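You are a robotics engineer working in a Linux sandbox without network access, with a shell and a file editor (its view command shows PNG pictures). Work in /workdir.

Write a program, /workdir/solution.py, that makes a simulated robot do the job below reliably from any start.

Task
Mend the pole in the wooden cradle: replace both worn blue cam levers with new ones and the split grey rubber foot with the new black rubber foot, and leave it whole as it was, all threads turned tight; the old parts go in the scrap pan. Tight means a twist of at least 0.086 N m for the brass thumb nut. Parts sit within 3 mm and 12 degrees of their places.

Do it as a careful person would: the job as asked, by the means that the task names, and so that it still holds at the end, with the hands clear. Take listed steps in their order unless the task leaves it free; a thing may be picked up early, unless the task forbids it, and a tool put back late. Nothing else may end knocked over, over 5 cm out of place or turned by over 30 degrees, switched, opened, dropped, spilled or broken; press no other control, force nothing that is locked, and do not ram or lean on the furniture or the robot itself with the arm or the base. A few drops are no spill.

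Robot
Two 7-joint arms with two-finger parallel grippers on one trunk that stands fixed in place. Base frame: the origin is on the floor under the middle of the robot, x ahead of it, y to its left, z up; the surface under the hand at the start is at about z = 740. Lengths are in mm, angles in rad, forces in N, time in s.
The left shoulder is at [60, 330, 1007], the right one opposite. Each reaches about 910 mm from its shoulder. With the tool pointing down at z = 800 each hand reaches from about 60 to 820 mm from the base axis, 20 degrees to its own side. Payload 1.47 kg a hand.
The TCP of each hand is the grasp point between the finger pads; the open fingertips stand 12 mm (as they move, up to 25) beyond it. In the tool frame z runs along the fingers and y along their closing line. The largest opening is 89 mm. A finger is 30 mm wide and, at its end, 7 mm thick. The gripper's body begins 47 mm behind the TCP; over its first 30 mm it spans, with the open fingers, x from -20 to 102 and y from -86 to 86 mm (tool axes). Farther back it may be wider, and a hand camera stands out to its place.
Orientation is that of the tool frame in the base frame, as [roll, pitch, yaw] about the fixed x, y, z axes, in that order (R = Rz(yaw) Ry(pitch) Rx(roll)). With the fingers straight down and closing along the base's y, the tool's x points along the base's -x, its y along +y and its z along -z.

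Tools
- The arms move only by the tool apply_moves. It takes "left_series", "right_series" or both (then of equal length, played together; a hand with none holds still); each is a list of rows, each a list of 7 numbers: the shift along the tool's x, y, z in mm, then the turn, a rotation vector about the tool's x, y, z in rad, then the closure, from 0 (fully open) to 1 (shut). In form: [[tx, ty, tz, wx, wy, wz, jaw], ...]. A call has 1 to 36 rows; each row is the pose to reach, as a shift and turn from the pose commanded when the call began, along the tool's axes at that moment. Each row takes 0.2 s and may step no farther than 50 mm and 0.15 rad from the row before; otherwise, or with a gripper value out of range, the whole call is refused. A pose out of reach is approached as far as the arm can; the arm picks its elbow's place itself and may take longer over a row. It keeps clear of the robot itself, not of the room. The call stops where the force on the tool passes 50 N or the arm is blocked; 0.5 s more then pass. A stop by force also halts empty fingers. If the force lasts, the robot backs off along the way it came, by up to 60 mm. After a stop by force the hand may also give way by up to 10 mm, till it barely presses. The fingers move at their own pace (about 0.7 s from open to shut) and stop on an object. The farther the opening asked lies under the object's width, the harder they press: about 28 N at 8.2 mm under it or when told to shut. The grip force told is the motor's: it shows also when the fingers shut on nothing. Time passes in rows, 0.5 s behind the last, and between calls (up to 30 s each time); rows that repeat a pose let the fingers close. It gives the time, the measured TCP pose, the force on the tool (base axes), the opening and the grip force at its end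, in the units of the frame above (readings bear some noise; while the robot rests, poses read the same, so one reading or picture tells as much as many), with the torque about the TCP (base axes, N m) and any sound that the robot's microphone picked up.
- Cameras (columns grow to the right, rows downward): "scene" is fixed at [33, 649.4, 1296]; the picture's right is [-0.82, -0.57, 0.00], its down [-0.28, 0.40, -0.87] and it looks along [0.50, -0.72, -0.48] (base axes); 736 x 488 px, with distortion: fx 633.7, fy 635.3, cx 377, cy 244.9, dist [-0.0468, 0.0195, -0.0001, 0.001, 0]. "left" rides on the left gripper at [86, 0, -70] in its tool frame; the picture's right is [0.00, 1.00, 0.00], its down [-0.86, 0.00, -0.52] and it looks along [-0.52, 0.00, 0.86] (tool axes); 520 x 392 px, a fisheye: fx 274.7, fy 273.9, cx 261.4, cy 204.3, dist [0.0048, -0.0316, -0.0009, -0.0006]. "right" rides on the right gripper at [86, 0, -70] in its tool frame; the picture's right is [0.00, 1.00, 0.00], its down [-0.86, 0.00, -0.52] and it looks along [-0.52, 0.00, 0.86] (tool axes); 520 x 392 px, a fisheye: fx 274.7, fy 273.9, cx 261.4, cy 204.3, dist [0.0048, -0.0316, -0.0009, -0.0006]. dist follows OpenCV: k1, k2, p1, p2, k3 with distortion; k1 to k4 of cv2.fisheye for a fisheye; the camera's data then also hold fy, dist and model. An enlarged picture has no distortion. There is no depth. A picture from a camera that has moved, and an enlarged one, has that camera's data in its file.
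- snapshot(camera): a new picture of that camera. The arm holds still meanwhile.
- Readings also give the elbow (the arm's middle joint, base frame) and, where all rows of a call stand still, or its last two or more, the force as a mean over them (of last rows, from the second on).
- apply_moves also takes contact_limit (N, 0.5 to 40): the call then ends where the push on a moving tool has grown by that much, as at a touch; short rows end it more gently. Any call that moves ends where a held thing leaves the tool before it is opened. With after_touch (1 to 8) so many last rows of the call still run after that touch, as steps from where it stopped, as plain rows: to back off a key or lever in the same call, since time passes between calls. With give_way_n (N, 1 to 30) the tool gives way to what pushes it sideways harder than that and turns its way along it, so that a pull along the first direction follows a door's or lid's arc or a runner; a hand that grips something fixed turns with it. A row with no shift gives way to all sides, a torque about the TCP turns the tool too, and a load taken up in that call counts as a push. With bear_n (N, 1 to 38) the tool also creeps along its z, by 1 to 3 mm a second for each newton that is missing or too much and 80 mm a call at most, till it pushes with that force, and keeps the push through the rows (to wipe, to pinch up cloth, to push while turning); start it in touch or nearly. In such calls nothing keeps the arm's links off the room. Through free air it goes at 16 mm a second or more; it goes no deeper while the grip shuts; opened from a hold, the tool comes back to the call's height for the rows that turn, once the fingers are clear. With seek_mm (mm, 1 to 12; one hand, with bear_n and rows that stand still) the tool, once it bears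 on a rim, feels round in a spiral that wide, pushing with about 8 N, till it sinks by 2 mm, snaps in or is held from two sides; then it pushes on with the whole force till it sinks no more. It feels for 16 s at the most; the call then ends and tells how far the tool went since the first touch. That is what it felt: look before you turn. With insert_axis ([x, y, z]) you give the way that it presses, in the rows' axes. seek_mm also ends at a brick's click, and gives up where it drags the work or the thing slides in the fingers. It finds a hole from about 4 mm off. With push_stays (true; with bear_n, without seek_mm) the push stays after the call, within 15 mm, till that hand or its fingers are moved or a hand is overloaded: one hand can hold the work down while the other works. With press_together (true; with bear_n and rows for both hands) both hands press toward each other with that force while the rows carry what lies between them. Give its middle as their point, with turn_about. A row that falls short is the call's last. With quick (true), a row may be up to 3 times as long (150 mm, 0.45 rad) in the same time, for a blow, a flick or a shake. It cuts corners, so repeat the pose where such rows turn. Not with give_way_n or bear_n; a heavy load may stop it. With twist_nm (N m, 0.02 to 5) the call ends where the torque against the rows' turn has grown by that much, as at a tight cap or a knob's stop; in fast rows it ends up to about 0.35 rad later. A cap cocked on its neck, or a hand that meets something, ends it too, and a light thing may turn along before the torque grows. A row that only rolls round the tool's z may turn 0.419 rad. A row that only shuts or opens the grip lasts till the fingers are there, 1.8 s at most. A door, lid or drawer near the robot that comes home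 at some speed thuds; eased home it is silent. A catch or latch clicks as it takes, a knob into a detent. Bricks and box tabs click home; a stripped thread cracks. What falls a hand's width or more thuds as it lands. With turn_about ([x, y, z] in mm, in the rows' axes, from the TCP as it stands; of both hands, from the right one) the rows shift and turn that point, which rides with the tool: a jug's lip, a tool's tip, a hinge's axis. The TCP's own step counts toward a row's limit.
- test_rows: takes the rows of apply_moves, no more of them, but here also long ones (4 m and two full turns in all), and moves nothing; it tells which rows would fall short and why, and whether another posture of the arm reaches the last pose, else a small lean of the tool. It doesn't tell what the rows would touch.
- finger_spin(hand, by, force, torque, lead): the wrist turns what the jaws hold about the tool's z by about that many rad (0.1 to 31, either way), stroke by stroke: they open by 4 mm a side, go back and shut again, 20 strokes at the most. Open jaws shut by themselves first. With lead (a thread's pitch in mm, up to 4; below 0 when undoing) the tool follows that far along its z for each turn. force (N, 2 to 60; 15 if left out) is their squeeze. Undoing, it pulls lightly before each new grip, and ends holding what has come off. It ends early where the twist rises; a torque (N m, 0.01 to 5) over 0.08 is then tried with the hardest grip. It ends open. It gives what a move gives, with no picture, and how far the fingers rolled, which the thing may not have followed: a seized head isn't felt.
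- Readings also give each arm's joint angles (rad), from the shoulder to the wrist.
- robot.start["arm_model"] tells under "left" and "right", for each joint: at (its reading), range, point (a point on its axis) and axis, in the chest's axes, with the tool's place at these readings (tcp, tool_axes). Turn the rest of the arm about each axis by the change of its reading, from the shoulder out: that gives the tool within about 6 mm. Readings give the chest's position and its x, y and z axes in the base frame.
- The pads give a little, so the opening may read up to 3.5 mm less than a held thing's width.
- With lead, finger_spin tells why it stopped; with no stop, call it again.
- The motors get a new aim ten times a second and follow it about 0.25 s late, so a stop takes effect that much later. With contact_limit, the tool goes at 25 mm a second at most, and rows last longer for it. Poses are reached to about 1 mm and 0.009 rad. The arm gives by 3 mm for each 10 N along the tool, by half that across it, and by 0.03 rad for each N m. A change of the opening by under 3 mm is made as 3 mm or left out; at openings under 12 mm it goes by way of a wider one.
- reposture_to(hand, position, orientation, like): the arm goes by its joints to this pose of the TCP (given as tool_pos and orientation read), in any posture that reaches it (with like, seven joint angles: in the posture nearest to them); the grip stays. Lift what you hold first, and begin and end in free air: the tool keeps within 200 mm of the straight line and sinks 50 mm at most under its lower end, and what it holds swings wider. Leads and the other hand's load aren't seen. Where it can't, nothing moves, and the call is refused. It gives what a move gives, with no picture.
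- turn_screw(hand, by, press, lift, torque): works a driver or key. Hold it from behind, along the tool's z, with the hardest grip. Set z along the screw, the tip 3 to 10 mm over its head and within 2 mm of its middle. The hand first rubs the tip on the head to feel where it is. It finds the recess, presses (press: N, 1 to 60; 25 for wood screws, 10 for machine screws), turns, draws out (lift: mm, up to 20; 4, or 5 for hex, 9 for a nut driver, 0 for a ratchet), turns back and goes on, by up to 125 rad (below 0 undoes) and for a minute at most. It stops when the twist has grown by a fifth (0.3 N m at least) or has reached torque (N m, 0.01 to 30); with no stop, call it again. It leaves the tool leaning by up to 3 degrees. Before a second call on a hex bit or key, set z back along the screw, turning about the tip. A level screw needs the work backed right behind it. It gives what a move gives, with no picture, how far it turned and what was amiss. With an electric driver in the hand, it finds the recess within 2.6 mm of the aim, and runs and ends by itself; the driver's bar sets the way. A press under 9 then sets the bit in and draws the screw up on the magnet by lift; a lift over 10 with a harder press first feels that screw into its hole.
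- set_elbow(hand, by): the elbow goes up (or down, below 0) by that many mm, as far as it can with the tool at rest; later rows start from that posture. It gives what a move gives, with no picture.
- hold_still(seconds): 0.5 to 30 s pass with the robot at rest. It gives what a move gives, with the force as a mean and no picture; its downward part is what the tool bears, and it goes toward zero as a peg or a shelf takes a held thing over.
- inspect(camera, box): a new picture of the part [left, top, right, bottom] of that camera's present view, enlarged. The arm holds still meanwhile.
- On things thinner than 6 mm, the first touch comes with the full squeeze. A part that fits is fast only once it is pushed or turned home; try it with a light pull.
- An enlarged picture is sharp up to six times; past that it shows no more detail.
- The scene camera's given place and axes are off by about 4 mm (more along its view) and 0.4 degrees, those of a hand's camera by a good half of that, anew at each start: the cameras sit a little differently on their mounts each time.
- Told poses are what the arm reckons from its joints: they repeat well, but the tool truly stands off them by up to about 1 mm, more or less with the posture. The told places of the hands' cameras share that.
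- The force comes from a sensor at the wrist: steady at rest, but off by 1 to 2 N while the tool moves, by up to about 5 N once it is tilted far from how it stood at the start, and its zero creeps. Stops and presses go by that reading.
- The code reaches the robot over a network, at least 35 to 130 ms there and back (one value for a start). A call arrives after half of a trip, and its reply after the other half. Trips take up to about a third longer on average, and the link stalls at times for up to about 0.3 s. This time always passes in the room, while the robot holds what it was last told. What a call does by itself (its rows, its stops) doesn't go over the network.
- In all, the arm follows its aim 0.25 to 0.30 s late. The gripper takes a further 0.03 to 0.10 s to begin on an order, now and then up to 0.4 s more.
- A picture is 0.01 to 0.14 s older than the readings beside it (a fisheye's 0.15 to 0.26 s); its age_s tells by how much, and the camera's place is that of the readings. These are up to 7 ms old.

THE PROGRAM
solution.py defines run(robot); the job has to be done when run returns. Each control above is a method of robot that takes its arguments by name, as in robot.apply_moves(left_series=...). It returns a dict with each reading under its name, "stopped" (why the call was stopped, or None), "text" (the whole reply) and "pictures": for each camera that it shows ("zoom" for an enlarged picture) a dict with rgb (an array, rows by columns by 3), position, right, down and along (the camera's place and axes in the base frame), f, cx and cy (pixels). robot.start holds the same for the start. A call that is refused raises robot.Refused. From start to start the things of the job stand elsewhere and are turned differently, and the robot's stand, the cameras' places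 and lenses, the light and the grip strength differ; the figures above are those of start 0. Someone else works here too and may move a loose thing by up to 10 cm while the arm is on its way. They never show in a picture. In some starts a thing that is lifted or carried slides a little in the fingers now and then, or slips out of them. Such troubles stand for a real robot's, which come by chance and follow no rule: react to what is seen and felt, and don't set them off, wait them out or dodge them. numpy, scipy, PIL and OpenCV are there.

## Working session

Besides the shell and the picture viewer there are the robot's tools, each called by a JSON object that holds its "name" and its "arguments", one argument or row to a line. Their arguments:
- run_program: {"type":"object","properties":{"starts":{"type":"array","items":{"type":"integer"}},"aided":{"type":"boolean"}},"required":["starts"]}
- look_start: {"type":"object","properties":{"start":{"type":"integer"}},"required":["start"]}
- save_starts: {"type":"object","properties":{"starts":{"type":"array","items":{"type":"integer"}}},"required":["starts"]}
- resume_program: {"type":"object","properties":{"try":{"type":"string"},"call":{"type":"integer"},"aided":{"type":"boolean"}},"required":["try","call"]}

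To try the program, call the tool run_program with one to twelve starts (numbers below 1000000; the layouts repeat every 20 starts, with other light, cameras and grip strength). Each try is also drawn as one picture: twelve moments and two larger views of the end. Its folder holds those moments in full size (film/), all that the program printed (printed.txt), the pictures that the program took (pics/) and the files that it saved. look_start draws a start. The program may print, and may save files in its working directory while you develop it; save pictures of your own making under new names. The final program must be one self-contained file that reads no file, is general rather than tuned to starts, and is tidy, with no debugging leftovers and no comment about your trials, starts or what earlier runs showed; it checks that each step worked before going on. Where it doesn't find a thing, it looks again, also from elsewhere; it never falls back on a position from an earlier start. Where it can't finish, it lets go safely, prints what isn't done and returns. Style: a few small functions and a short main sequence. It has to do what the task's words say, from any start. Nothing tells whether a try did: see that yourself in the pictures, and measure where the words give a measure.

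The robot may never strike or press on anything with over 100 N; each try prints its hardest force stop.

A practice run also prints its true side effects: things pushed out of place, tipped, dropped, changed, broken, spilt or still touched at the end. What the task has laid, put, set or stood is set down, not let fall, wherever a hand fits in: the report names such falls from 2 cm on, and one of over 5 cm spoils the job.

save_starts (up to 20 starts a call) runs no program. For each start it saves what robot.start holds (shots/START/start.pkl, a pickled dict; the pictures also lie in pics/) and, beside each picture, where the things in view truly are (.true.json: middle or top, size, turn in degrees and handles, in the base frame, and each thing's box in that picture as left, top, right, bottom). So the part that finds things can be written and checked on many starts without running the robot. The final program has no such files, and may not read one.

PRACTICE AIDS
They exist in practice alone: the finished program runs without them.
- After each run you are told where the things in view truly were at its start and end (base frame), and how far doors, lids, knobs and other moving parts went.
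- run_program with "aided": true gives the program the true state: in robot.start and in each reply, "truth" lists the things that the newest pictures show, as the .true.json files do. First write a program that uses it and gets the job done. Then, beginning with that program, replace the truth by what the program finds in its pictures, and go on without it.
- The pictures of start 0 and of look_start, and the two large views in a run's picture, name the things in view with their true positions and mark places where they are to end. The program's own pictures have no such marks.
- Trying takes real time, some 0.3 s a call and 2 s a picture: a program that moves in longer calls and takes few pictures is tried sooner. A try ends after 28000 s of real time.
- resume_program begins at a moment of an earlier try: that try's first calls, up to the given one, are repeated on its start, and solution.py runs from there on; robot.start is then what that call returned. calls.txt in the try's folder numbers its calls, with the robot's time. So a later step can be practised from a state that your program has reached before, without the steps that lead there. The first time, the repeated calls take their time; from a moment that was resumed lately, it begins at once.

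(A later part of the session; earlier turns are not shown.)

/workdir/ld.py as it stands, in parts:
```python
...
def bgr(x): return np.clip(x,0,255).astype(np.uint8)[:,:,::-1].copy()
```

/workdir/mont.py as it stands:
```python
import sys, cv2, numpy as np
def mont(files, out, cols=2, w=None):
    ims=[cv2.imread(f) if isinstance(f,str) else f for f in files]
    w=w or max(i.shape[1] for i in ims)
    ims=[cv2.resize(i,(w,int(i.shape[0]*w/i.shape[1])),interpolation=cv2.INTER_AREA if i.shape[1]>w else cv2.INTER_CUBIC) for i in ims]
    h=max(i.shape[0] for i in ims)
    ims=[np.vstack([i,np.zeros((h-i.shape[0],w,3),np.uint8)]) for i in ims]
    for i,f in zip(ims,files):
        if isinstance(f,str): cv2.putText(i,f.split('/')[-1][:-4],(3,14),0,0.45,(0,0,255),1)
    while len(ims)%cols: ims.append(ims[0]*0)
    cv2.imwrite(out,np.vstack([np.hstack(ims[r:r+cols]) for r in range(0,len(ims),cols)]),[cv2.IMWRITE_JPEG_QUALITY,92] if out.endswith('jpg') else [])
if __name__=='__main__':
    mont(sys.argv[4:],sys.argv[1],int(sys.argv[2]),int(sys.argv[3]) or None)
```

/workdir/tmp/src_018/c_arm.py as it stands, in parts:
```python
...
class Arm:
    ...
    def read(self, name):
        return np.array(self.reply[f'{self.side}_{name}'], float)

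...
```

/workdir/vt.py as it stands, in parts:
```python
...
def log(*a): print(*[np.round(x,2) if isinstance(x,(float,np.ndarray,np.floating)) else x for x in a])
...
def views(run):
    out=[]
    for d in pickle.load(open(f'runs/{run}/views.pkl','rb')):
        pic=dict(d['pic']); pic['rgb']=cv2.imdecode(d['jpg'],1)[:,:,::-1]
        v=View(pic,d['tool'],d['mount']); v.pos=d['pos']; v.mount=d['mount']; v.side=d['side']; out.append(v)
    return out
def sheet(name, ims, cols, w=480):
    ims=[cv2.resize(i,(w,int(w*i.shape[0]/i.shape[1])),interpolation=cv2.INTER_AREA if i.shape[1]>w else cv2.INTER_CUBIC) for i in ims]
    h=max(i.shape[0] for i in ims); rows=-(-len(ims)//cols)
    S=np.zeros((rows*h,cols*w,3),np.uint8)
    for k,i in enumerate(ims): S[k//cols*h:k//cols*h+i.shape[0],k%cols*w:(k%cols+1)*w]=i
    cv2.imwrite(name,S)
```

```bash
cd /workdir; cat src/d_job.py
```

```text
# ---------------------------------------------------------------- the pole and the cameras

def wide_views(left, right):
    """Pictures of the whole bench: those of the start, then new ones from several places."""
    for arm in (left, right):
        yield View(arm.lens, arm.lens_pose[1], arm.mount)
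    for y in (150, 400, -100):
        left.travel(np.array([420, y, TABLE + 330]), 0.3)
        yield left.snapshot()


def pair_of_nuts(view, middle):
    """The tops of the two nuts near middle, the one toward the foot first, or None."""
    plan = Plan(view, middle, 100, 0.35)
    rings = [(s, p) for s, p in plan.peaks(plan.ring_scores(NUT_RING), 6, 10) if s > 0.3]
    if not plan.blue().any():
        return None
    levers = plan.points[plan.blue()].mean(0)
    pairs = [(sa + sb, a, b) for sa, a in rings for sb, b in rings
             if abs(apart(a, b) - STUD_SPACING) < 8 and 8 < apart(levers, a + (b - a) * 0.5) < 40 and apart(levers, b) < apart(levers, a)]
    if not pairs:
        return None
    _, a, b = max(pairs, key=lambda pair: pair[0])
    log('nuts', _, a, b, levers)
    return view.eye + (np.array([a, b]) - view.eye) * STUD_SPACING / apart(a, b)


def find_nuts(left, right):
    """Find the blue levers from afar, and the nuts on them from close by."""
    for view in wide_views(left, right):
        plan = Plan(view, np.array([500, 80, TABLE + 60]), 400, 2)
        area, middle = plan.peaks(cv2.blur(plan.blue().astype(np.float32), (65, 65)) * 130 ** 2)[0]
        if area < 150:
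            continue
        middle = plan.points[plan.blue() & (np.linalg.norm(plan.points - middle, axis=2) < 100)].mean(0) + 10 * UP
        for yaw in (0.4, 1.6):
            left.face(middle, yaw, above=130)
            nuts = pair_of_nuts(left.close_up(middle, 95), middle)
            if nuts is not None:
                return nuts
    raise Trouble('the pole was not found')


def solve_mount(sightings, nuts, height_known):
    """The camera's mount and the nuts' tops that agree best with the sightings (view, nut, pixel)."""
    def tops(x):
        return np.column_stack([x[6:10].reshape(2, 2), [x[10]] * 2])

    def misses(x):
        seen = [(View(view.picture, view.tool, x[:6]).pixels(tops(x)[nut])[0] - pixel) * 1000 / view.picture['f']
                for view, nut, pixel in sightings]
        return np.r_[np.ravel(seen), x[:6] / [4, 3, 5, 0.005, 0.005, 0.005], (apart(*tops(x)) - STUD_SPACING) / 0.05,
                     (x[10] - nuts[0, 2]) / (0.05 if height_known else 10)]

    fit = least_squares(misses, np.r_[np.zeros(6), nuts[:, :2].ravel(), nuts[0, 2]], loss='soft_l1', x_scale='jac')
    log('mount', fit.x[:3], fit.x[3:6] * 1000, tops(fit.x).ravel(), 'rms', fit.fun[:-8].std(), np.abs(fit.fun[:-8]).max())
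    return fit.x[:6], tops(fit.x)


def calibrate(arm, nuts, height_known):
    """Look at the nuts from all round, to find both them and how the camera sits on the hand."""
    arm.safe, sightings = nuts[0, 2] + 55, []
    for yaw in (0.4, 1.6, 2.8, 4.0, 3.4, 2.2, 1.0):
        arm.travel(arm.within_reach(nuts.mean(0)), arm.sign * yaw, JAWS)
        view = arm.close_up(nuts.mean(0), 54)
        rings = [find_ring(view, nut, NUT_RING, 10) for nut in nuts]
        sightings += [(view, i, view.pixels(ring)[0]) for i, ring in enumerate(rings) if ring is not None]
        if len(sightings) >= 4:
            arm.mount, found = solve_mount(sightings, nuts, height_known)
            nuts = np.array([at_height(p, nuts[0, 2]) for p in found]) if height_known else found
        if len(sightings) >= 7:
            arm.pole = Pole(nuts)
            return sightings, nuts
    raise Trouble(f'the {arm.side} camera does not make out the nuts')


def free_spots(arm, wishes, room, users):
    """For each wished place, the nearest bare spot of the board with room about it that all users reach."""
    middle = np.mean(wishes, 0)
    arm.face(middle, arm.pole.heading - np.pi / 2 + 0.3 * arm.sign, above=190)
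    plan = Plan(arm.snapshot(), middle, 240, 2)
    across, along, _ = arm.pole.local(plan.points).transpose(2, 0, 1)
    bare = (np.abs(slopes(plan.level)).max(2) < 0.07) & plan.seen & (across > -130) & (across < 0)
    _, labels = cv2.connectedComponents(bare.astype(np.uint8), connectivity=4)
    bare &= labels == np.bincount(labels[bare], minlength=1).argmax()
    clearance = cv2.distanceTransform(bare.astype(np.uint8), cv2.DIST_L2, 5) * plan.grain
    for user in users:
        clearance *= user.reaches(plan.points, 30)
    log_image('free', plan, bare, clearance > room)
    spots = []
    for wish in wishes:
        cost = np.linalg.norm(plan.points - wish, axis=2) + 20 * np.maximum(room - clearance, 0)
        best = np.unravel_index(np.where(clearance > 0.6 * room, cost, np.inf).argmin(), cost.shape)
        if clearance[best] <= 0.6 * room:
            raise Trouble('there is no room on the board to put a part down')
        spots.append(plan.points[best])
        log('spot', spots[-1], arm.pole.local(spots[-1]), clearance[best])
        clearance = np.minimum(clearance, np.linalg.norm(plan.points - spots[-1], axis=2) - room)
    return spots


def survey(left, right):
    """Find the pole and calibrate both cameras. One touch on the board settles all heights."""
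    sightings, nuts = calibrate(left, find_nuts(left, right), False)
    spot, = free_spots(left, [left.pole.at(-65, 40, BOARD)], 25, [left])
    left.travel(spot, np.pi / 2, 0.0)
    if not left.lower(spot[2] + FINGERTIP - 14, near=28):
        raise Trouble('the board is not where it was seen')
    log('board', left.pos[2] - FINGERTIP, spot[2])
    nuts[:, 2] = left.pos[2] - FINGERTIP - BOARD
    left.mount, nuts = solve_mount(sightings, nuts, True)
    left.pole, left.safe = Pole(nuts), nuts[0, 2] + 55
    left.park()
    calibrate(right, nuts, True)
    right.park()


# ---------------------------------------------------------------- loose parts

class Part:
    """A loose part and where it was last known to be."""

    def __init__(self, name, shape, place):
        self.name, self.shape, self.place = name, shape, place


def look_for(arm, part):
    """Where the part lies, as (origin, axes): first where it was left, then all round."""
    pole = arm.pole
    attitudes = [turn('z', a) for a in np.arange(0, 2 * np.pi, 0.1 if part.shape is not NUT else 7)]
    yaw = pole.heading - (np.pi if part.shape is NEW_FOOT else 0)

    def off_the_pole(points):
        return np.abs(pole.local(points)[..., 0] - 15) > 25

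    def candidates():
        yield part.place
        for shift in ((0, 0), (0, 140), (0, -140), (-110, 0), (110, 0)):
            middle = part.place + pole.axes @ [*shift, 0]
            arm.face(middle, yaw, above=190)
            score, place, _ = part.shape.match(arm.snapshot(), middle, attitudes, 125, 1.0, off_the_pole)
            log('wide', part.name, score, place)
            if score > 0.55:
                yield place

    for place in candidates():
        arm.face(place, yaw)
        view = arm.close_up(place, part.shape.radius + 8)
        score, origin, axes = part.shape.refine(view, *part.shape.match(view, place, attitudes, 14, 0.7)[1:])
        log('close', part.name, score, origin, bearing(axes[:, 1]))
        if score > 0.6:
            return origin, axes
    raise Trouble(f'the {part.name} was not found')


def measure_ring(arm, guess, radii):
    """The middle of the ring under the hand, seen from two sides as the hand turns, or None."""
    sightings = []
    for yaw in sorted(arm.sign * np.array(STROKE), key=lambda y: abs(y - arm.yaw)) + [arm.sign * np.mean(STROKE)]:
        arm.move(yaw=yaw, twist=0.4, rest=2)
        view = arm.close_up(guess, 20)
        ring = find_ring(view, guess, radii, 10)
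        sightings += [] if ring is None else [(view, ring)]
        if len(sightings) == 2:
            log('measured', crossing(sightings), arm.pole.local(crossing(sightings)))
            return crossing(sightings)
    return None


def take(arm, part):
    """Find the part and pick it up. Gives its origin in the tool's frame."""
    for attempt in range(5):
        origin, axes = look_for(arm, part)
        part.place, heading = origin, bearing(axes[:, 1])
        if part.shape is NEW_FOOT:
            point, yaw, width, opening = origin + axes @ [0, -5, 18.5], heading + np.pi, 17.0, 45
        else:
            radii, top = (NUT_RING, 6.0) if part.shape is NUT else (LEVER_RING, 4.5)
            arm.travel(arm.within_reach(origin))
            ring = measure_ring(arm, origin + top * UP, radii)
            if ring is None:
                continue
            origin = ring - top * UP
            if part.shape is NUT:
                point, yaw, width, opening = ring + 17.5 * UP, STROKE[1] - 0.6 * attempt, 15.5, 26
            else:
                point, yaw, width, opening = origin + axes @ PADDLE + 31.3 * UP, heading, 5.5, 20
        log('take', part.name, origin, point, yaw)
        arm.travel(point, yaw, opening)
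        if not arm.lower(point[2]) and abs(arm.grip() - width) < 3:
            arm.load, held = width, arm.axes.T @ (origin - arm.pos)
            arm.move(arm.aim + 14 * UP, step=3)
            return held
        log('EVENT missed', part.name, arm.pos - point, arm.read('opening'))
        arm.release(opening)
    raise Trouble(f'the {part.name} could not be picked up')


def deliver(arm, part, put, held=None):
    """Take the part, unless it is held, and hand it to put. If it slips out on the way, find it and go again."""
    for _ in range(4):
        try:
            return put(take(arm, part) if held is None else held)
        except Slipped:
            log('EVENT SLIPPED', part.name, arm.pos)
            part.place, held = at_height(arm.pos, arm.pole.origin[2] + BOARD + part.shape.rest), None
    raise Trouble(f'the {part.name} keeps slipping out of the fingers')


def set_down(arm, point, yaw, held, drop, opening):
    """Put the carried thing down with its point held (tool frame) on point, feeling for the last drop mm."""
    target = point - tool_axes(yaw) @ held
    arm.travel(target, yaw)
    if not arm.lower(target[2] - drop, near=2 * drop, force=2.0):
        raise Trouble('nothing was felt under the part in the hand')
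    log('set down', arm.pos - target, arm.snapshot() and '')
    arm.release(opening)
    arm.rise()


def find_pan(arm):
    """The middle of the scrap pan's rim."""
    for shift in ((0, 0), (-120, 0), (0, -140), (120, 0), (0, 140)):
        middle = arm.pole.at(*np.add(PAN_SIDE, (*shift, 0)))
        arm.face(middle, arm.pole.heading - np.pi, above=230)
        plan = Plan(arm.snapshot(), middle, 260, 2)
        score, pan = plan.peaks(plan.ring_scores([63]))[0]
        log('pan', score, pan)
        if score > 0.55:
            return pan
    raise Trouble('the scrap pan was not found')


def scrap(arm, held, aside, opening):
    """Lay the carried thing in the pan, aside mm from its middle."""
    pan = find_pan(arm)
    set_down(arm, pan + arm.pole.axes @ [aside, 0, -34], arm.pole.heading - np.pi, held, 28, opening)
    log('EVENT pan moved', pan) if apart(find_pan(arm), pan) > 10 else None


# ---------------------------------------------------------------- nuts

def measure_nut(arm, guess):
    top = measure_ring(arm, guess, NUT_RING)
    if top is None:
        raise Trouble('a nut is not on its stud')
    return top


def spin_nut(arm, top, rise):
    """Turn the nut whose top is at top, stroke by stroke, till it should have risen (or sunk) by rise."""
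    start, end = STROKE if rise > 0 else STROKE[::-1]
    lead = PITCH * (end - start) / (2 * np.pi) * UP
    for count in range(int(np.ceil(rise / lead[2]))):
        point = top + 17.3 * UP + count * lead
        arm.move(point, start, opening=26, twist=0.4, rest=1)
        poses = [(point + share * lead, start + share * (end - start), 0, 0) for share in (0, *np.linspace(0, 1, 8), 1, 1)]
        arm.follow(poses + [(point + lead, end, 0, 26)])


def unscrew(arm, index):
    """Run a nut up its thread till it rises no more, and grip it. Gives its middle in the tool's frame."""
    arm.travel(arm.pole.stud(index), STROKE[1], 26)
    top = seat = measure_nut(arm, arm.pole.stud(index))
    arm.travel(top)
    if arm.lower(top[2] + 17.3):
        raise Trouble('the fingers do not get round the nut')
    for _ in range(6):
        last, to_go = top, seat[2] + THREAD - top[2]
        spin_nut(arm, top, max(to_go, 0.6))
        top = measure_nut(arm, top + max(to_go, 0) * UP)
        if top[2] - seat[2] > THREAD - 1 and top[2] - last[2] < 0.3:
            arm.move(top + 17.3 * UP, rest=1)
            arm.load = arm.grip()
            return arm.axes.T @ (top - 6 * UP - arm.pos)
    raise Trouble('a nut does not come loose')


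def tighten(arm, top):
    """Turn the nut down to its seat, then on in small steps till the twist, read at rest, is well over TIGHT."""
    for _ in range(12):
        arm.move(top + 17.3 * UP, STROKE[1], opening=26, twist=0.4, rest=1)
        zero, twists = arm.read('wrist_torque')[2], [0.0]
        arm.grip()
        seated = arm.move(yaw=STROKE[0] + 0.2, twist=0.1, twist_nm=TIGHT)
        while seated and len(twists) < 12 and min(twists[-2:]) < 1.5 * TIGHT:
            arm.move(yaw=arm.yaw - 0.04, rest=1)
            twists.append(arm.read('wrist_torque')[2] - zero)
        log('tighten', seated, STROKE[1] - arm.yaw, np.array(twists) * 10)
        arm.release(26)
        if min(twists[-2:]) >= 1.5 * TIGHT:
            return
    raise Trouble('a nut does not turn tight')


def measure_stud(arm, index):
    """The tip of a bare stud."""
    arm.travel(arm.pole.stud(index), opening=26)
    tip = measure_ring(arm, arm.pole.stud(index, STUD_TOP), STUD_RING)
    if tip is None:
        raise Trouble('a stud is not to be seen')
    return tip


def put_over_stud(arm, tip, yaw, held, radii, thickness, sink):
    """Lower the held ring (its top at held, tool frame) until the stud with this tip has entered it by sink."""
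    for attempt in range(6):
        hover = tip + (thickness + 10) * UP - tool_axes(yaw) @ (held + [10, 0, 0])
        arm.travel(hover, yaw)
        arm.move(hover, step=12, rest=2)
        view = arm.close_up(hover + tool_axes(yaw) @ (held + [5, 0, 8]), 22)
        stud, ring = find_ring(view, tip, STUD_RING, 4), find_ring(view, arm.pos + arm.axes @ held, radii, 7)
        if stud is None or ring is None:
            continue
        eye, ring = (arm.axes.T @ (point - arm.pos) for point in (view.eye, ring))
        log('in hand', held, ring, arm.axes.T @ (stud - tip))
        # A part that slides in the fingers sinks. Once it has touched the stud, its height is known instead.
        held = ring if attempt else eye + (ring - eye) * (held[0] - eye[0]) / (ring[0] - eye[0])
        level = stud + thickness * UP - arm.axes @ held
        arm.move(level + 8 * UP, step=12, rest=1)
        arm.trim()
        arm.move(level + 4 * UP, rest=1)
        arm.creep(-UP, sink + 7, 2.5)
        depth = level[2] - arm.pos[2]
        log('over stud', held, 'miss', arm.axes.T @ (arm.pos - level), 'depth', depth, arm.force)
        if depth > 0.88 * sink - 1.3:
            return
        log('EVENT not over stud', depth)
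        held[2] -= min(depth, 0)
        arm.creep(UP, max(depth, 0) + 4, 4.0)
    raise Trouble('a part does not go over its stud')


def take_off_nut(arm, index, spot):
    def lift_and_set_down(held):
        arm.creep(UP, 7, 4.0)
        log('nut lifted', arm.force)
        if arm.force[2] < -1.2:
            arm.creep(-UP, 7, 0.0)
            raise Trouble('a nut hangs on its thread')
        set_down(arm, spot + 6 * UP, STROKE[1], held, 8, 26)

    deliver(arm, Part('nut', NUT, spot + 6 * UP), lift_and_set_down, unscrew(arm, index))
    return Part('nut', NUT, spot + 6 * UP)


def screw_on(arm, nut, index):
    tip = measure_stud(arm, index)
    deliver(arm, nut, lambda held: put_over_stud(arm, tip, STROKE[1], held - 6 * UP, NUT_RING, 12, 3))
    arm.release(26)
    seat = tip - STUD_TOP * UP
    top = measure_nut(arm, seat + THREAD * UP)
    spin_nut(arm, top, 1.0 - THREAD)
    tighten(arm, measure_nut(arm, seat + 0.7 * UP))
    if top[2] - measure_nut(arm, seat)[2] < THREAD - 1.2:
        raise Trouble('a nut is tight but not down on its lever')
    arm.rise()
    lever_on_stud(arm, NEW_LEVER, index, 0)


# ---------------------------------------------------------------- levers

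def hold_pole(arm, place, yaw, widths):
    """Take hold of the pole at a place on its axis."""
    point = arm.pole.at(*place) + 18 * UP
    arm.travel(point, yaw, 45)
    if arm.lower(point[2], force=4.0) or not widths[0] < arm.grip() < widths[1]:
        raise Trouble(f'the {arm.side} hand gets no hold of the pole')


def lever_on_stud(arm, shape, index, sag):
    """The lever on a stud as (score, origin, axes)."""
    eye = arm.pole.stud(index, LUG + 4.5)
    arm.face(eye + 18 * arm.pole.axes[:, 1], arm.pole.heading)
    view = arm.close_up(eye + 18 * arm.pole.axes[:, 1], 45)
    attitudes = [arm.pole.axes @ turn('z', a) @ turn('x', -sag) for a in np.arange(-0.4, 1.2, 0.03)]
    fit = shape.match(view, eye, attitudes, 4, 0.35)
    log('on stud', fit[0], fit[1] - eye, wrap(bearing(fit[2][:, 1]) - arm.pole.heading))
    return fit


def pull_off_lever(arm, index):
    """Lift the old lever off its stud. Gives its origin in the tool's frame."""
    for _ in range(4):
        score, origin, axes = lever_on_stud(arm, OLD_LEVER, index, LEVER_SAG)
        if score < 0.5:
            continue
        paddle = origin + axes @ (PADDLE + 13.5 * UP)
        arm.travel(paddle, bearing(axes[:, 1]), 24)
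        if arm.lower(paddle[2] + FINGERTIP - 8, force=2.0):
            arm.move(arm.aim + UP)
        if abs(arm.grip() - 5.5) < 2:
            arm.load, held, start = 5.5, arm.axes.T @ (origin + axes @ [2, 18, -9] - arm.pos), arm.aim
            if not arm.move(start + 22 * UP, step=1.5, contact_limit=8):
                return held
            arm.move(start, step=3)
        log('EVENT lever stays')
        arm.release(24)
    raise Trouble('an old lever does not come off its stud')


def scrap_lever(left, right, index):
    """The left hand lifts an old lever off while the right holds the pole, and hands it on by the board."""
    spot, = free_spots(left, [left.pole.at(-70, -100, BOARD)], 36, [left, right])
    left.travel(left.pole.stud(index) + 60 * left.pole.axes[:, 1], left.pole.heading)
    hold_pole(right, np.add(FOOT_SEAT, (0, -6, 0)), right.pole.heading, (19, 26))
    held = pull_off_lever(left, index)
    right.release(45)
    right.park()
    set_down(left, spot - 4 * left.pole.axes[:, 1], left.pole.heading, held, 10, 20)
    left.park()
    lever = Part('old lever', OLD_LEVER, spot + right.pole.axes @ [0, -22, 4.5])
    deliver(right, lever, lambda held: scrap(right, held + [-18, 0, 4.5], -30 + 24 * index, 14))
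    right.park()


def fit_lever(arm, lever, index):
    tip, yaw = measure_stud(arm, index), arm.pole.heading + LEVER_SHUT
    deliver(arm, lever, lambda held: put_over_stud(arm, tip, yaw, held - 4.5 * UP, LEVER_RING, 9, STUD_TOP - LUG))
    arm.release(14)
    arm.rise()
    lever_on_stud(arm, NEW_LEVER, index, LEVER_SAG)


# ---------------------------------------------------------------- foot

def strain(right, left, direction, way):
    """Move the right hand along the pole by way, or till a snap, the left bearing what would shift the board."""
    start, heard, borne = right.pos, '', 0.0
    for _ in range(60):
        force = right.nudge(direction, 3.0)
        heard += str(right.reply.get('heard', ''))
        log('strain', right.force, left.force, (right.pos - start) @ direction, heard)
        if (right.pos - start) @ direction > way or force > 43 or 'snap' in heard:
            break
        if force - borne > 9 or borne > force + 2:
            borne = left.nudge(-direction, np.clip(0.6 * (force - borne - 3), -10, 5) if force > 3 else -0.6 * borne)
    for _ in range(12):
        loaded = max((left, right), key=lambda arm: np.linalg.norm(arm.force))
        if np.linalg.norm(loaded.force) > 3:
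            loaded.move(loaded.aim + 0.45 * loaded.force * min(1, 10 / np.linalg.norm(loaded.force)), rest=1)
    log('eased', right.force, left.force)
    return heard


def change_foot(left, right):
    heading, along = right.pole.heading, right.pole.axes[:, 1]
    hold_pole(left, TUBE_GRIP, left.pole.heading, (15, 22))
    hold_pole(right, np.add(FOOT_SEAT, (0, -6, 0)), heading - np.pi, (19, 26))
    seat = right.pos
    strain(right, left, -along, 36)
    if (seat - right.pos) @ along < 33:
        raise Trouble('the old foot does not come off')
    right.load = 17
    left.release(45)
    left.park()
    scrap(right, np.array([6, 0, 29.5]), 26, 32)
    held = take(right, Part('new foot', NEW_FOOT, right.pole.at(*FOOT_REST)))
    hold_pole(left, TUBE_GRIP, left.pole.heading, (15, 22))
    home = right.pole.at(*FOOT_SEAT) - tool_axes(heading - np.pi) @ held
    right.travel(home - 38 * along, heading - np.pi)
    right.lower(home[2])
    right.close_up(right.pos + right.axes @ held + 20 * along, 45)
    right.move(home - 6 * along, step=2, contact_limit=5)
    heard = strain(right, left, along, 30)
    log('foot', right.pos - home, heard)
    for arm in (right, left):
        arm.release(45)
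        arm.rise()
    seat = right.pole.at(*FOOT_SEAT)
    right.face(seat, heading - np.pi)
    log('foot seen', *NEW_FOOT.match(right.close_up(seat, 40), seat, [right.pole.axes], 12, 0.3)[:2], seat)
    for arm in (right, left):
        arm.park()


# ---------------------------------------------------------------- the job

def run(robot):
    left, right = Arm(robot, 'left'), Arm(robot, 'right')
    left.get_ready()
    right.get_ready()
    survey(left, right)
    pole = left.pole
    spots = free_spots(left, [pole.at(-70, 35, BOARD), pole.at(-70, 100, BOARD)], 25, [left])
    nuts = [take_off_nut(left, index, spots[index]) for index in (0, 1)]
    for index in (0, 1):
        scrap_lever(left, right, index)
    for index in (0, 1):
        fit_lever(left, Part('new lever', NEW_LEVER, pole.at(*LEVER_PEGS[index])), index)
    for index in (0, 1):
        screw_on(left, nuts[index], index)
    change_foot(left, right)
```

```bash
cd /workdir; cat src/z_debug.py; cat vt.py; cat tmp/ed.py; ls runs | tail -30
```

```text
import pickle, atexit
_LOG, _VIEWS, _T = open('log.txt', 'w', buffering=1), [], [0, 0]
def _f(x):
    if isinstance(x, (float, np.floating)): return f'{x:.2f}'
    if isinstance(x, np.ndarray): return '[' + ' '.join(f'{v:.1f}' for v in x.ravel()) + ']'
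    return str(x)
def log(*a): print(f'{_T[0]:6.1f} v{len(_VIEWS) - 1}', *map(_f, a), file=_LOG)
def log_move(arm, poses, limits):
    r = arm.reply; _T[0] = r['t']
    print(f"{r['t']:6.1f}   ~{arm.side[0]}", _f(arm.pos), 'e', _f(arm.pos - poses[-1][0]), 'y', _f(float(poses[-1][1])), 'F', _f(arm.read('ft_force')), 'op', r[arm.side + '_opening'], len(poses), (r['stopped'] or '')[:260], r.get('heard', ''), file=_LOG)
    if r.get('heard') or (r['stopped'] and not limits) or 'out of reach' in r['text']: log('EVENT', arm.side, arm.pos, r.get('heard'), r['stopped'], 'out of reach' in r['text'])
def log_view(arm, view):
    _VIEWS.append(dict(side=arm.side, tool=view.tool, pos=arm.pos, mount=arm.mount, pic={k: v for k, v in view.picture.items() if k != 'rgb'}, jpg=cv2.imencode('.png', np.asarray(view.picture['rgb'], np.uint8)[:, :, ::-1])[1]))
    return view
def log_image(name, plan, a, b):
    im = np.clip(np.exp(plan.level) - 12, 0, 255).astype(np.uint8)[:, :, ::-1].copy(); im[a, 0] = 200; im[b, 2] = 255
    cv2.imwrite(f'{name}_{int(_T[0])}.png', im)
_snap = Arm.snapshot
Arm.snapshot = lambda self: log_view(self, _snap(self))
_close = Arm.close_up
Arm.close_up = lambda self, *a: log_view(self, _close(self, *a))
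_run = run
def run(robot):
    try: _run(robot)
    except (Trouble, Slipped) as e:
        import traceback
        where = [f.name for f in traceback.extract_tb(e.__traceback__)][2:]
        log('FAILED', repr(e), where); print('FAILED', repr(e), where, _T[0])
        robot.hold_still(seconds=2)
        for c in ('left', 'right', 'scene'): robot.snapshot(camera=c)
    finally: pickle.dump(_VIEWS, open('views.pkl', 'wb'))
import sys, pickle
def log(*a): print(*[np.round(x,2) if isinstance(x,(float,np.ndarray,np.floating)) else x for x in a])
exec(open('src/a_core.py').read()); exec(open('src/b_vision.py').read())
from ld import *
np.set_printoptions(precision=2, suppress=True, linewidth=150)
BOARDS={0:(458,40),1:(608,240),2:(558,140),3:(508,40),4:(508,140),5:(508,190),6:(408,140),7:(458,190),8:(558,190),9:(408,90),10:(508,140),11:(408,190),12:(558,90),13:(458,140),14:(558,40),15:(508,40),16:(458,40),17:(508,190),18:(458,90),19:(458,240)}
def studs(s): b=np.array([*BOARDS[s%20],811.]); return [b+[28,-95,0],b+[28,-20,0]]
def views(run):
    out=[]
    for d in pickle.load(open(f'runs/{run}/views.pkl','rb')):
        pic=dict(d['pic']); pic['rgb']=cv2.imdecode(d['jpg'],1)[:,:,::-1]
        v=View(pic,d['tool'],d['mount']); v.pos=d['pos']; v.mount=d['mount']; v.side=d['side']; out.append(v)
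    return out
def sheet(name, ims, cols, w=480):
    ims=[cv2.resize(i,(w,int(w*i.shape[0]/i.shape[1])),interpolation=cv2.INTER_AREA if i.shape[1]>w else cv2.INTER_CUBIC) for i in ims]
    h=max(i.shape[0] for i in ims); rows=-(-len(ims)//cols)
    S=np.zeros((rows*h,cols*w,3),np.uint8)
    for k,i in enumerate(ims): S[k//cols*h:k//cols*h+i.shape[0],k%cols*w:(k%cols+1)*w]=i
    cv2.imwrite(name,S)
import re
def sub(path, old, new):
    path='/workdir/src/'+path
    s=open(path).read(); assert s.count(old)==1,(path,old,s.count(old)); open(path,'w').write(s.replace(old,new))
def func(path, name, new):
    """replace a top-level function or method by name"""
    path='/workdir/src/'+path
    s=open(path).read()
    m=re.search(r'^( *)def '+name+r'\(.*\n(?:(?:\1 +.*|)\n)*', s, re.M); assert m,name
    body=m.group(0); tail=len(body)-len(body.rstrip('\n'))
    open(path,'w').write(s[:m.start()]+(new.strip('\n')+'\n'*tail if new else '')+s[m.end():])
016_start27
016_start28
016_start29
016_start30
016_start31
016_start32
017_start41
017_start42
017_start43
017_start45
017_start46
017_start48
017_start53
017_start54
017_start55
017_start56
017_start57
017_start58
018_start60
018_start61
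018_start64
018_start67
018_start69
018_start70
018_start71
018_start72
018_start79
018_start82
018_start88
018_start97
```

View /workdir/start0/pics/000_left.png

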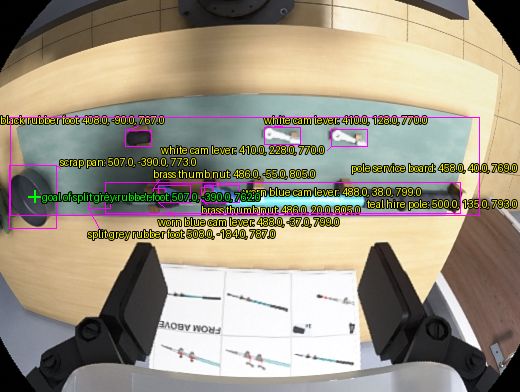

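```bash
cd /workdir; cat ld.py; ls runs/018_start70 runs/018_start70/film; grep -v '~' runs/018_start70/log.txt | cut -c1-170 | tail -60; nproc
```

```text
import pickle, glob, sys, numpy as np, cv2
from mont import mont
def logs(run):
    return {int(f.split('start')[1].split('/')[0]): pickle.load(open(f,'rb')) for f in sorted(glob.glob(f'runs/{run}_start*/log.pkl'))}
def bgr(x): return np.clip(x,0,255).astype(np.uint8)[:,:,::-1].copy()
runs/018_start70:
calls.txt
film
film.png
free_27.png
free_438.png
free_553.png
free_64.png
log.txt
pics
printed.txt
solution.py
views.pkl

runs/018_start70/film:
00_0s.png
01_42s.png
02_70s.png
03_105s.png
04_154s.png
05_215s.png
06_271s.png
07_375s.png
08_520s.png
09_681s.png
10_756s.png
11_797s.png
 398.3 v39 take nut [495.7 125.9 760.7] [495.7 125.9 784.2] 2.20
 420.8 v39 nut lifted [0.2 0.0 -0.4]
 430.5 v40 set down [0.3 -0.1 -1.2] 
 438.1 v41 spot [466.0 -57.5 754.3] [-70.0 -102.0 -56.0] 36.39
 455.6 v42 on stud 0.93 [0.0 -0.4 0.0] -0.13
 485.9 v43 set down [-0.0 -0.0 -1.8] 
 499.2 v44 close old lever 0.76 [466.2 -76.4 758.8] 1.61
 503.5 v45 ring 2.90 score 0.86 share 1.00 off [-0.6 -0.2 0.0]
 506.0 v46 ring 2.90 score 0.84 share 1.00 off [-0.3 -0.5 0.0]
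 506.0 v46 measured [465.8 -76.7 763.6] [-71.3 -122.2 -46.7]
 506.0 v46 take old lever [465.8 -76.7 759.1] [468.7 -39.5 790.4] 1.61
 530.8 v47 pan 0.92 [409.4 -201.5 790.3]
 541.4 v48 set down [0.4 -0.2 -2.7] 
 546.3 v49 pan 0.92 [407.4 -201.5 790.3]
 553.3 v50 spot [466.0 -57.5 754.3] [-70.0 -102.0 -56.0] 36.79
 570.6 v51 on stud 0.56 [0.4 -2.1 0.0] -0.07
 601.4 v52 set down [0.3 -0.1 -1.9] 
 614.6 v53 close old lever 0.74 [465.6 -74.5 758.8] 1.59
 618.7 v54 ring 2.90 score 0.85 share 1.00 off [-1.1 -0.4 0.0]
 621.3 v55 ring 2.90 score 0.84 share 1.00 off [-0.2 -0.2 0.0]
 621.3 v55 measured [465.0 -74.6 764.3] [-72.1 -120.1 -46.0]
 621.3 v55 take old lever [465.0 -74.6 759.8] [468.6 -37.6 791.1] 1.59
 646.0 v56 pan 0.93 [407.4 -201.5 790.3]
 655.5 v57 set down [-0.7 0.7 2.9] 
 660.5 v58 pan 0.94 [407.4 -201.5 790.3]
 669.0 v59 ring 1.50 score 0.80 share 0.99 off [-0.8 -1.1 0.0]
 671.6 v60 ring 1.50 score 0.80 share 0.98 off [2.2 -1.2 0.0]
 671.6 v60 measured [537.1 42.5 808.6] [0.6 -1.6 -1.7]
 674.8 v61 close new lever 0.76 [458.4 208.8 764.8] 1.47
 678.8 v62 ring 2.90 score 0.88 share 0.96 off [0.0 0.2 0.0]
 681.4 v63 ring 2.90 score 0.87 share 1.00 off [0.2 0.4 0.0]
 681.4 v63 measured [458.5 209.1 769.5] [-78.9 164.6 -40.8]
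 681.4 v63 take new lever [458.5 209.1 765.0] [466.6 245.5 796.3] 1.47
 694.2 v63 EVENT left [466.6 245.9 865.4] None stopped in row 3 (left hand): the held thing left the tool; the commanded pose is now the measured one False
 694.2 v63 EVENT SLIPPED new lever [466.6 245.9 865.4]
 695.7 v64 close new lever 0.43 [479.4 251.9 758.8] -1.15
 698.1 v65 wide new lever 0.83 [459.6 313.9 758.8]
 700.7 v66 close new lever 0.74 [458.3 312.1 758.8] 1.45
 704.8 v67 ring 2.90 score 0.82 share 0.96 off [-3.0 -1.8 0.0]
 707.4 v68 ring 2.90 score 0.79 share 1.00 off [3.6 -2.0 0.0]
 707.4 v68 measured [458.5 309.2 769.9] [-79.4 264.6 -40.4]
 707.4 v68 take new lever [458.5 309.2 765.4] [467.4 345.4 796.7] 1.45
 724.1 v69 ring 1.50 score 0.95 share 1.00 off [0.2 -0.1 0.0]
 724.1 v69 ring 2.90 score 0.76 share 0.98 off [0.5 -0.3 0.0]
 724.1 v69 in hand [36.6 4.7 27.0] [36.9 4.1 27.0] [0.0 -0.2 -0.0]
 756.9 v69 over stud [36.6 4.1 27.6] miss [0.2 -0.1 19.7] depth 19.69 [0.3 -0.2 0.7]
 760.6 v70 on stud 0.91 [0.7 -1.4 0.0] -0.10
 764.8 v71 ring 1.50 score 0.54 share 0.68 off [3.4 1.4 0.0]
 767.3 v72 ring 1.50 score 0.73 share 0.82 off [1.8 -1.1 0.0]
 767.3 v72 measured [539.7 119.5 805.1] [2.8 75.4 -5.2]
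 770.5 v73 close new lever 0.32 [458.5 307.1 764.8] -1.47
 773.0 v74 wide new lever 0.74 [480.9 251.5 764.8]
 775.4 v75 close new lever 0.41 [478.4 250.6 764.8] -1.15
 778.4 v76 wide new lever 0.42 [490.6 570.5 764.8]
 782.0 v77 wide new lever 0.67 [481.2 251.5 764.8]
 784.7 v78 close new lever 0.41 [478.4 250.6 764.8] -1.13
 787.6 v79 wide new lever 0.50 [308.9 199.1 764.8]
 790.8 v80 wide new lever 0.72 [482.9 252.0 764.8]
 793.4 v81 close new lever 0.40 [478.4 250.7 764.8] -1.13
 793.4 v81 FAILED Trouble('the new lever was not found') ['fit_lever', 'deliver', 'take', 'look_for']
2
```

```bash
cd /workdir; cat > tmp/v1.py <<'E'
exec(open('vt.py').read())
V=views('018_start70')
sheet('tmp/a.png',[bgr(V[i].picture['rgb']) for i in (61,64,65,75,70,71)],3,500)
print([V[i].picture['rgb'].shape for i in (61,64,65,75)])
E
python3 tmp/v1.py; grep -n "SLIPPED" -B12 runs/018_start70/log.txt | cut -c1-200 | head -60; grep -n "SLIPPED" -B8 -A8 runs/017_start57/log.txt | cut -c1-200
```

```text
[(520, 520, 3), (520, 520, 3), (392, 520, 3), (520, 520, 3)]
178- 335.8   ~l [536.1 117.8 833.3] e [0.1 0.2 0.0] y 0.30 F [-0.2 0.3 -0.3] op 15.2 2  
179- 336.8   ~l [536.1 117.6 834.4] e [0.1 0.0 0.3] y 0.30 F [0.0 -0.2 -0.4] op 15.2 2  
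180- 337.9   ~l [536.1 117.8 834.3] e [0.1 0.2 -0.6] y 0.30 F [0.0 -0.1 -0.5] op 15.2 2  
181- 338.9   ~l [535.9 117.6 835.3] e [-0.1 0.0 -0.4] y 0.30 F [0.0 -0.1 -0.5] op 15.2 2  
182- 339.9   ~l [536.0 117.6 836.2] e [0.0 0.0 -0.3] y 0.30 F [0.0 -0.1 -0.4] op 15.2 2  
183- 340.9   ~l [536.0 117.9 837.3] e [0.0 0.3 0.0] y 0.30 F [0.3 -0.1 -0.4] op 15.2 2  
184- 341.9   ~l [536.0 117.5 838.0] e [0.0 -0.1 -0.1] y 0.30 F [0.1 -0.4 -0.6] op 15.2 2  
185- 343.0   ~l [535.9 117.6 838.0] e [-0.1 0.0 -0.9] y 0.30 F [0.0 -0.3 -0.6] op 15.2 2  
186- 344.0   ~l [536.3 117.6 838.9] e [0.3 0.0 -0.8] y 0.30 F [0.2 -0.3 -0.6] op 15.2 2  
187- 344.0 v23 nut lifted [0.0 0.1 -0.2]
188- 345.3   ~l [535.5 117.4 865.1] e [-0.5 -0.2 -0.2] y 0.30 F [0.0 -0.1 -0.4] op 0.0 2 stopped in row 2 (left hand): the held thing left the tool; the commanded pose is now the measured one 
189- 345.3 v23 EVENT left [535.5 117.4 865.1] None stopped in row 2 (left hand): the held thing left the tool; the commanded pose is now the measured one False
190: 345.3 v23 EVENT SLIPPED nut [535.5 117.4 865.1]
--
382- 678.8 v62 ring 2.90 score 0.88 share 0.96 off [0.0 0.2 0.0]
383- 681.4   ~l [458.1 208.6 865.4] e [-0.1 -0.3 0.1] y 0.30 F [0.0 -0.3 -0.4] op 26.1 9  
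384- 681.4 v63 ring 2.90 score 0.87 share 1.00 off [0.2 0.4 0.0]
385- 681.4 v63 measured [458.5 209.1 769.5] [-78.9 164.6 -40.8]
386- 681.4 v63 take new lever [458.5 209.1 765.0] [466.6 245.5 796.3] 1.47
387- 684.3   ~l [466.5 245.2 865.2] e [-0.1 -0.3 -0.1] y 1.47 F [0.0 -0.4 -0.5] op 20.1 11  
388- 687.7   ~l [466.4 245.5 808.0] e [-0.2 0.1 -0.3] y 1.47 F [-0.1 -0.3 -0.4] op 20.1 14  
389- 690.0   ~l [466.2 245.7 796.0] e [-0.4 0.3 -0.3] y 1.47 F [-0.1 -0.1 -0.4] op 20.1 8  
390- 691.4   ~l [466.2 245.7 796.0] e [-0.4 0.3 -0.3] y 1.47 F [0.0 -0.1 -0.3] op 5.6 2  
391- 693.0   ~l [466.2 245.1 810.1] e [-0.4 -0.3 -0.2] y 1.47 F [0.0 0.0 -0.5] op 5.6 5  
392- 694.2   ~l [466.6 245.9 865.4] e [0.0 0.5 0.1] y 1.47 F [-0.2 0.1 -0.8] op 0.0 3 stopped in row 3 (left hand): the held thing left the tool; the commanded pose is now the measured one 
393- 694.2 v63 EVENT left [466.6 245.9 865.4] None stopped in row 3 (left hand): the held thing left the tool; the commanded pose is now the measured one False
394: 694.2 v63 EVENT SLIPPED new lever [466.6 245.9 865.4]
116- 206.5   ~l [537.6 94.1 835.4] e [0.2 -0.1 -0.3] y 0.30 F [0.1 -0.4 0.0] op 15.8 2  
117- 207.5   ~l [537.4 94.4 836.4] e [-0.0 0.2 -0.1] y 0.30 F [0.0 -0.4 0.1] op 15.8 2  
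118- 208.5   ~l [537.2 94.2 837.2] e [-0.2 0.0 -0.1] y 0.30 F [0.1 -0.5 0.2] op 15.8 2  
119- 209.6   ~l [537.2 94.2 837.2] e [-0.2 0.0 -0.9] y 0.30 F [-0.1 -0.2 0.1] op 15.8 2  
120- 210.6   ~l [537.3 94.2 838.3] e [-0.1 0.0 -0.6] y 0.30 F [-0.1 -0.2 -0.1] op 15.8 2  
121- 211.6   ~l [537.8 94.6 864.7] e [0.4 0.4 -0.6] y 0.30 F [-0.3 -0.6 0.1] op 15.8 2  
122- 214.4   ~l [495.9 116.7 864.9] e [28.4 -13.9 -0.4] y 2.80 F [0.1 -0.4 0.0] op 0.0 20 stopped in row 11 (left hand): the held thing left the tool; the commanded pose is now the measured one 
123- 214.4 v18 EVENT left [495.9 116.7 864.9] None stopped in row 11 (left hand): the held thing left the tool; the commanded pose is now the measured one False
124: 214.4 v18 EVENT SLIPPED nut [495.9 116.7 864.9]
125- 215.9   ~l [495.9 155.3 865.4] e [-0.2 -0.1 0.1] y 1.57 F [0.1 -0.6 0.3] op 0.0 4  
126- 215.9 v19 close nut 0.88 [503.3 111.8 760.3] 1.63
127- 217.4   ~l [503.5 111.7 865.2] e [0.2 -0.1 -0.1] y 1.57 F [-0.2 -0.8 0.5] op 0.0 4  
128- 219.2   ~l [503.4 111.8 865.4] e [0.1 0.0 0.1] y 2.80 F [0.0 -0.8 0.0] op 0.0 6  
129- 219.2 v20 ring 2.73 score 0.98 share 1.00 off [-0.5 -0.5 0.0]
130- 221.7   ~l [503.3 111.9 865.1] e [-0.0 0.1 -0.2] y 0.30 F [0.1 -0.6 0.2] op 0.0 9  
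131- 221.7 v21 ring 2.73 score 0.98 share 1.00 off [0.1 -0.2 0.0]
132- 221.7 v21 measured [503.1 111.4 766.9] [-33.8 16.2 -43.4]
```

View /workdir/tmp/a.png

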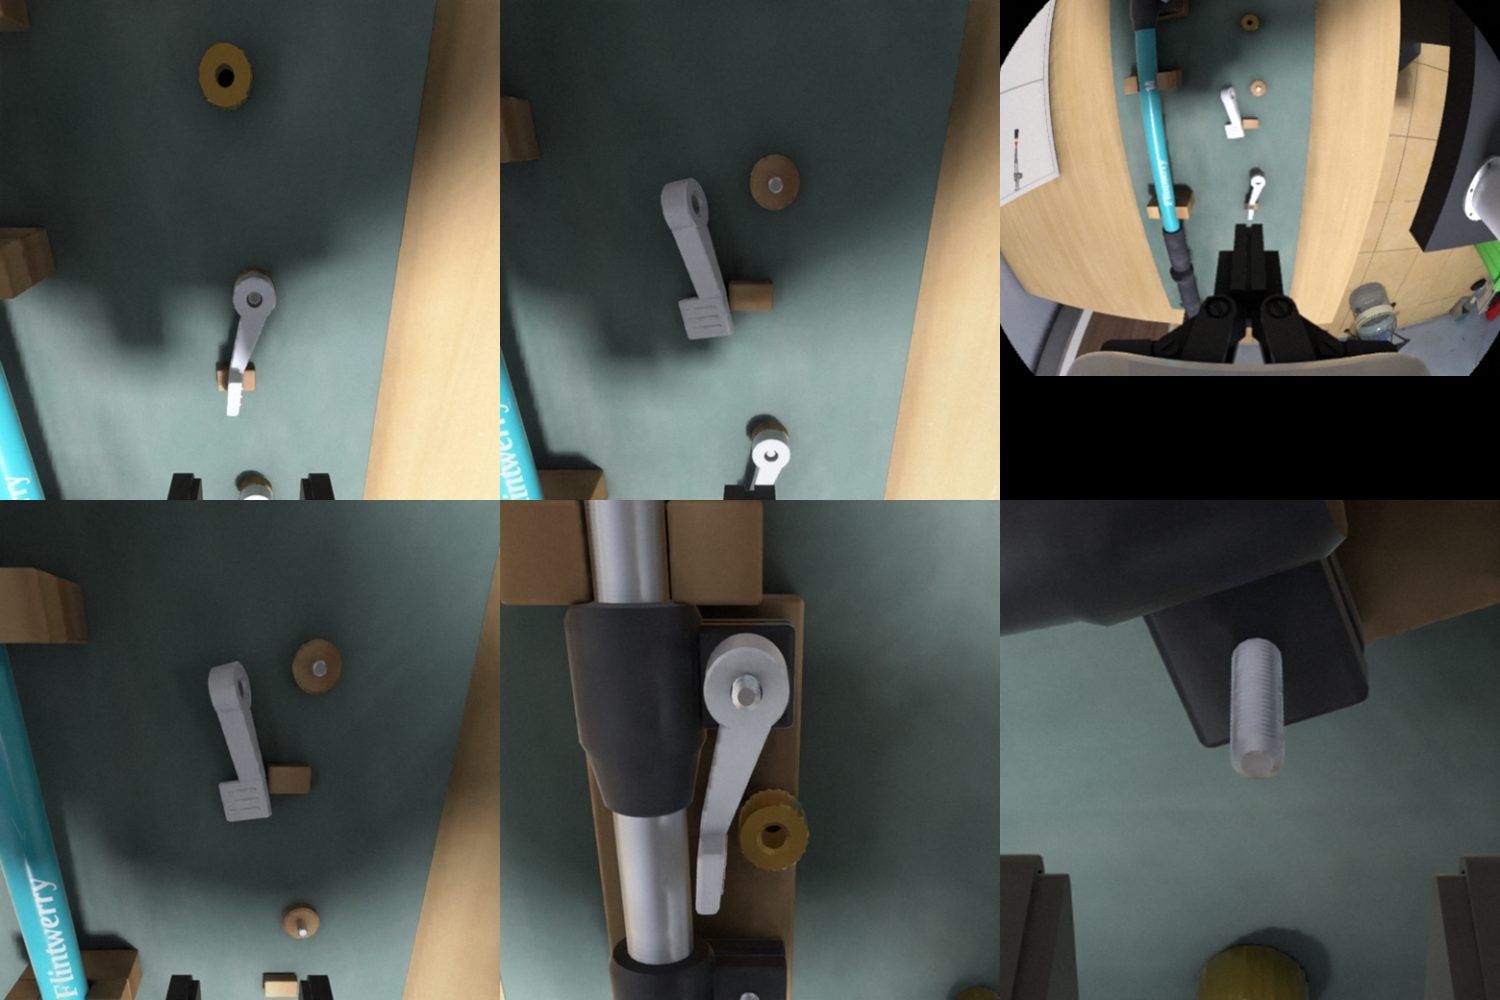

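```bash
cd /workdir; grep -v '~' runs/018_start70/log.txt | grep -v ' ring ' | cut -c1-150 | sed -n 1,48p; cat runs/018_start70/printed.txt | head -30
```

```text
   9.2 v0 nuts 1.80 [537.9 43.9 810.0] [538.3 118.4 810.0] [539.7 99.2 810.0]
  13.9 v2 mount [2.5 1.1 0.1] [-2.1 -2.5 -0.3] [536.2 44.1 809.0 536.5 119.1 809.0] rms 0.29 0.35
  16.9 v3 mount [2.0 0.7 0.1] [-3.5 -1.8 -0.2] [536.5 44.1 809.1 536.9 119.1 809.1] rms 0.98 2.54
  19.9 v4 mount [2.1 0.7 0.0] [-3.7 -2.7 -0.2] [536.5 44.1 809.2 536.9 119.1 809.2] rms 0.84 2.42
  27.2 v5 spot [471.7 84.5 753.2] [-65.0 40.0 -56.0] 35.19
  37.1 v5 board 754.30 753.16
  37.1 v5 mount [2.1 0.7 -1.1] [-3.7 -2.8 -0.2] [536.5 44.1 810.3 536.9 119.1 810.3] rms 0.84 2.42
  50.0 v7 mount [0.2 0.9 -1.0] [0.1 0.9 -0.2] [537.0 45.5 810.3 536.8 120.5 810.3] rms 0.12 0.22
  53.0 v8 mount [0.4 0.8 -1.0] [-1.9 0.2 -0.2] [537.0 45.6 810.3 536.9 120.6 810.3] rms 0.35 0.63
  56.0 v9 mount [0.5 0.7 -1.0] [-1.9 -0.3 -0.3] [536.9 45.6 810.3 536.8 120.6 810.3] rms 0.41 0.88
  64.2 v10 spot [466.9 80.0 754.3] [-69.8 35.5 -56.0] 48.39
  64.2 v10 spot [466.9 144.0 754.3] [-70.2 99.5 -56.0] 39.00
  72.7 v12 measured [536.5 44.0 810.3] [0.0 -0.1 0.0]
 172.4 v14 measured [536.0 43.5 814.9] [-0.5 -0.6 4.6]
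 186.6 v16 measured [535.9 42.9 815.1] [-0.6 -1.2 4.8]
 198.4 v16 nut lifted [0.0 0.0 -0.1]
 210.3 v17 set down [-0.0 -0.3 0.2] 
 218.6 v19 measured [536.4 117.5 810.4] [-0.5 73.4 0.1]
 317.9 v21 measured [536.3 117.2 815.2] [-0.6 73.0 4.9]
 332.2 v23 measured [536.1 117.2 815.2] [-0.8 73.0 4.9]
 344.0 v23 nut lifted [0.0 0.1 -0.2]
 345.3 v23 EVENT left [535.5 117.4 865.1] None stopped in row 2 (left hand): the held thing left the tool; the commanded pose is now the measured one 
 345.3 v23 EVENT SLIPPED nut [535.5 117.4 865.1]
 348.3 v24 close nut 0.29 [544.6 106.6 760.3] 1.55
 350.1 v25 wide nut 0.74 [578.5 193.4 760.3]
 352.0 v26 close nut 0.35 [575.6 193.3 760.3] 1.53
 353.9 v27 wide nut 0.83 [580.2 195.4 760.3]
 355.8 v28 close nut 0.35 [575.5 192.5 760.3] 1.57
 358.6 v29 wide nut 0.65 [577.8 18.4 760.3]
 360.5 v30 close nut 0.36 [575.7 20.8 760.3] 1.55
 362.9 v31 wide nut 0.95 [468.5 78.0 760.3]
 364.6 v32 close nut 0.72 [466.7 79.4 760.3] 1.67
 370.6 v34 measured [467.1 78.7 766.5] [-69.6 34.2 -43.8]
 370.6 v34 take nut [467.1 78.7 760.5] [467.1 78.7 784.0] 2.80
 383.0 v34 EVENT missed nut [-0.3 0.2 0.3] [0.0]
 388.6 v35 close nut 0.04 [461.9 73.8 760.3] 1.53
 390.4 v36 wide nut 0.87 [496.7 125.4 760.3]
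 392.4 v37 close nut 0.85 [495.3 126.1 760.3] 1.59
 398.3 v39 measured [495.7 125.9 766.7] [-41.2 81.5 -43.6]
 398.3 v39 take nut [495.7 125.9 760.7] [495.7 125.9 784.2] 2.20
 420.8 v39 nut lifted [0.2 0.0 -0.4]
 430.5 v40 set down [0.3 -0.1 -1.2] 
 438.1 v41 spot [466.0 -57.5 754.3] [-70.0 -102.0 -56.0] 36.39
 455.6 v42 on stud 0.93 [0.0 -0.4 0.0] -0.13
 485.9 v43 set down [-0.0 -0.0 -1.8] 
 499.2 v44 close old lever 0.76 [466.2 -76.4 758.8] 1.61
 506.0 v46 measured [465.8 -76.7 763.6] [-71.3 -122.2 -46.7]
 506.0 v46 take old lever [465.8 -76.7 759.1] [468.7 -39.5 790.4] 1.61
FAILED Trouble('the new lever was not found') ['fit_lever', 'deliver', 'take', 'look_for'] 793.4
```

```bash
cd /workdir; cat > tmp/v2.py <<'E'
exec(open('vt.py').read())
import re, os
ims=[]
runs=sorted(r for r in os.listdir('runs') if r[:3] in('017','018'))
for r in runs:
    L=open(f'runs/{r}/log.txt').read()
    m=re.search(r'v(\d+) close old lever',L)
    V=views(r)
    ims.append(bgr(V[int(m.group(1))].picture['rgb'])[130:390,130:390])
sheet('tmp/a.png',ims,8,190)
ims=[]
for r in runs:
    L=open(f'runs/{r}/log.txt').read()
    m=re.search(r'v(\d+) close nut',L)
    if not m: continue
    V=views(r)
    ims.append(bgr(V[int(m.group(1))].picture['rgb'])[110:410,110:410])
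a=cv2.imread('tmp/a.png')
sheet('tmp/b.png',ims,8,190)
cv2.imwrite('tmp/a.png',np.vstack([a,cv2.imread('tmp/b.png')]))
E
python3 tmp/v2.py
```

```text
(no output)
```

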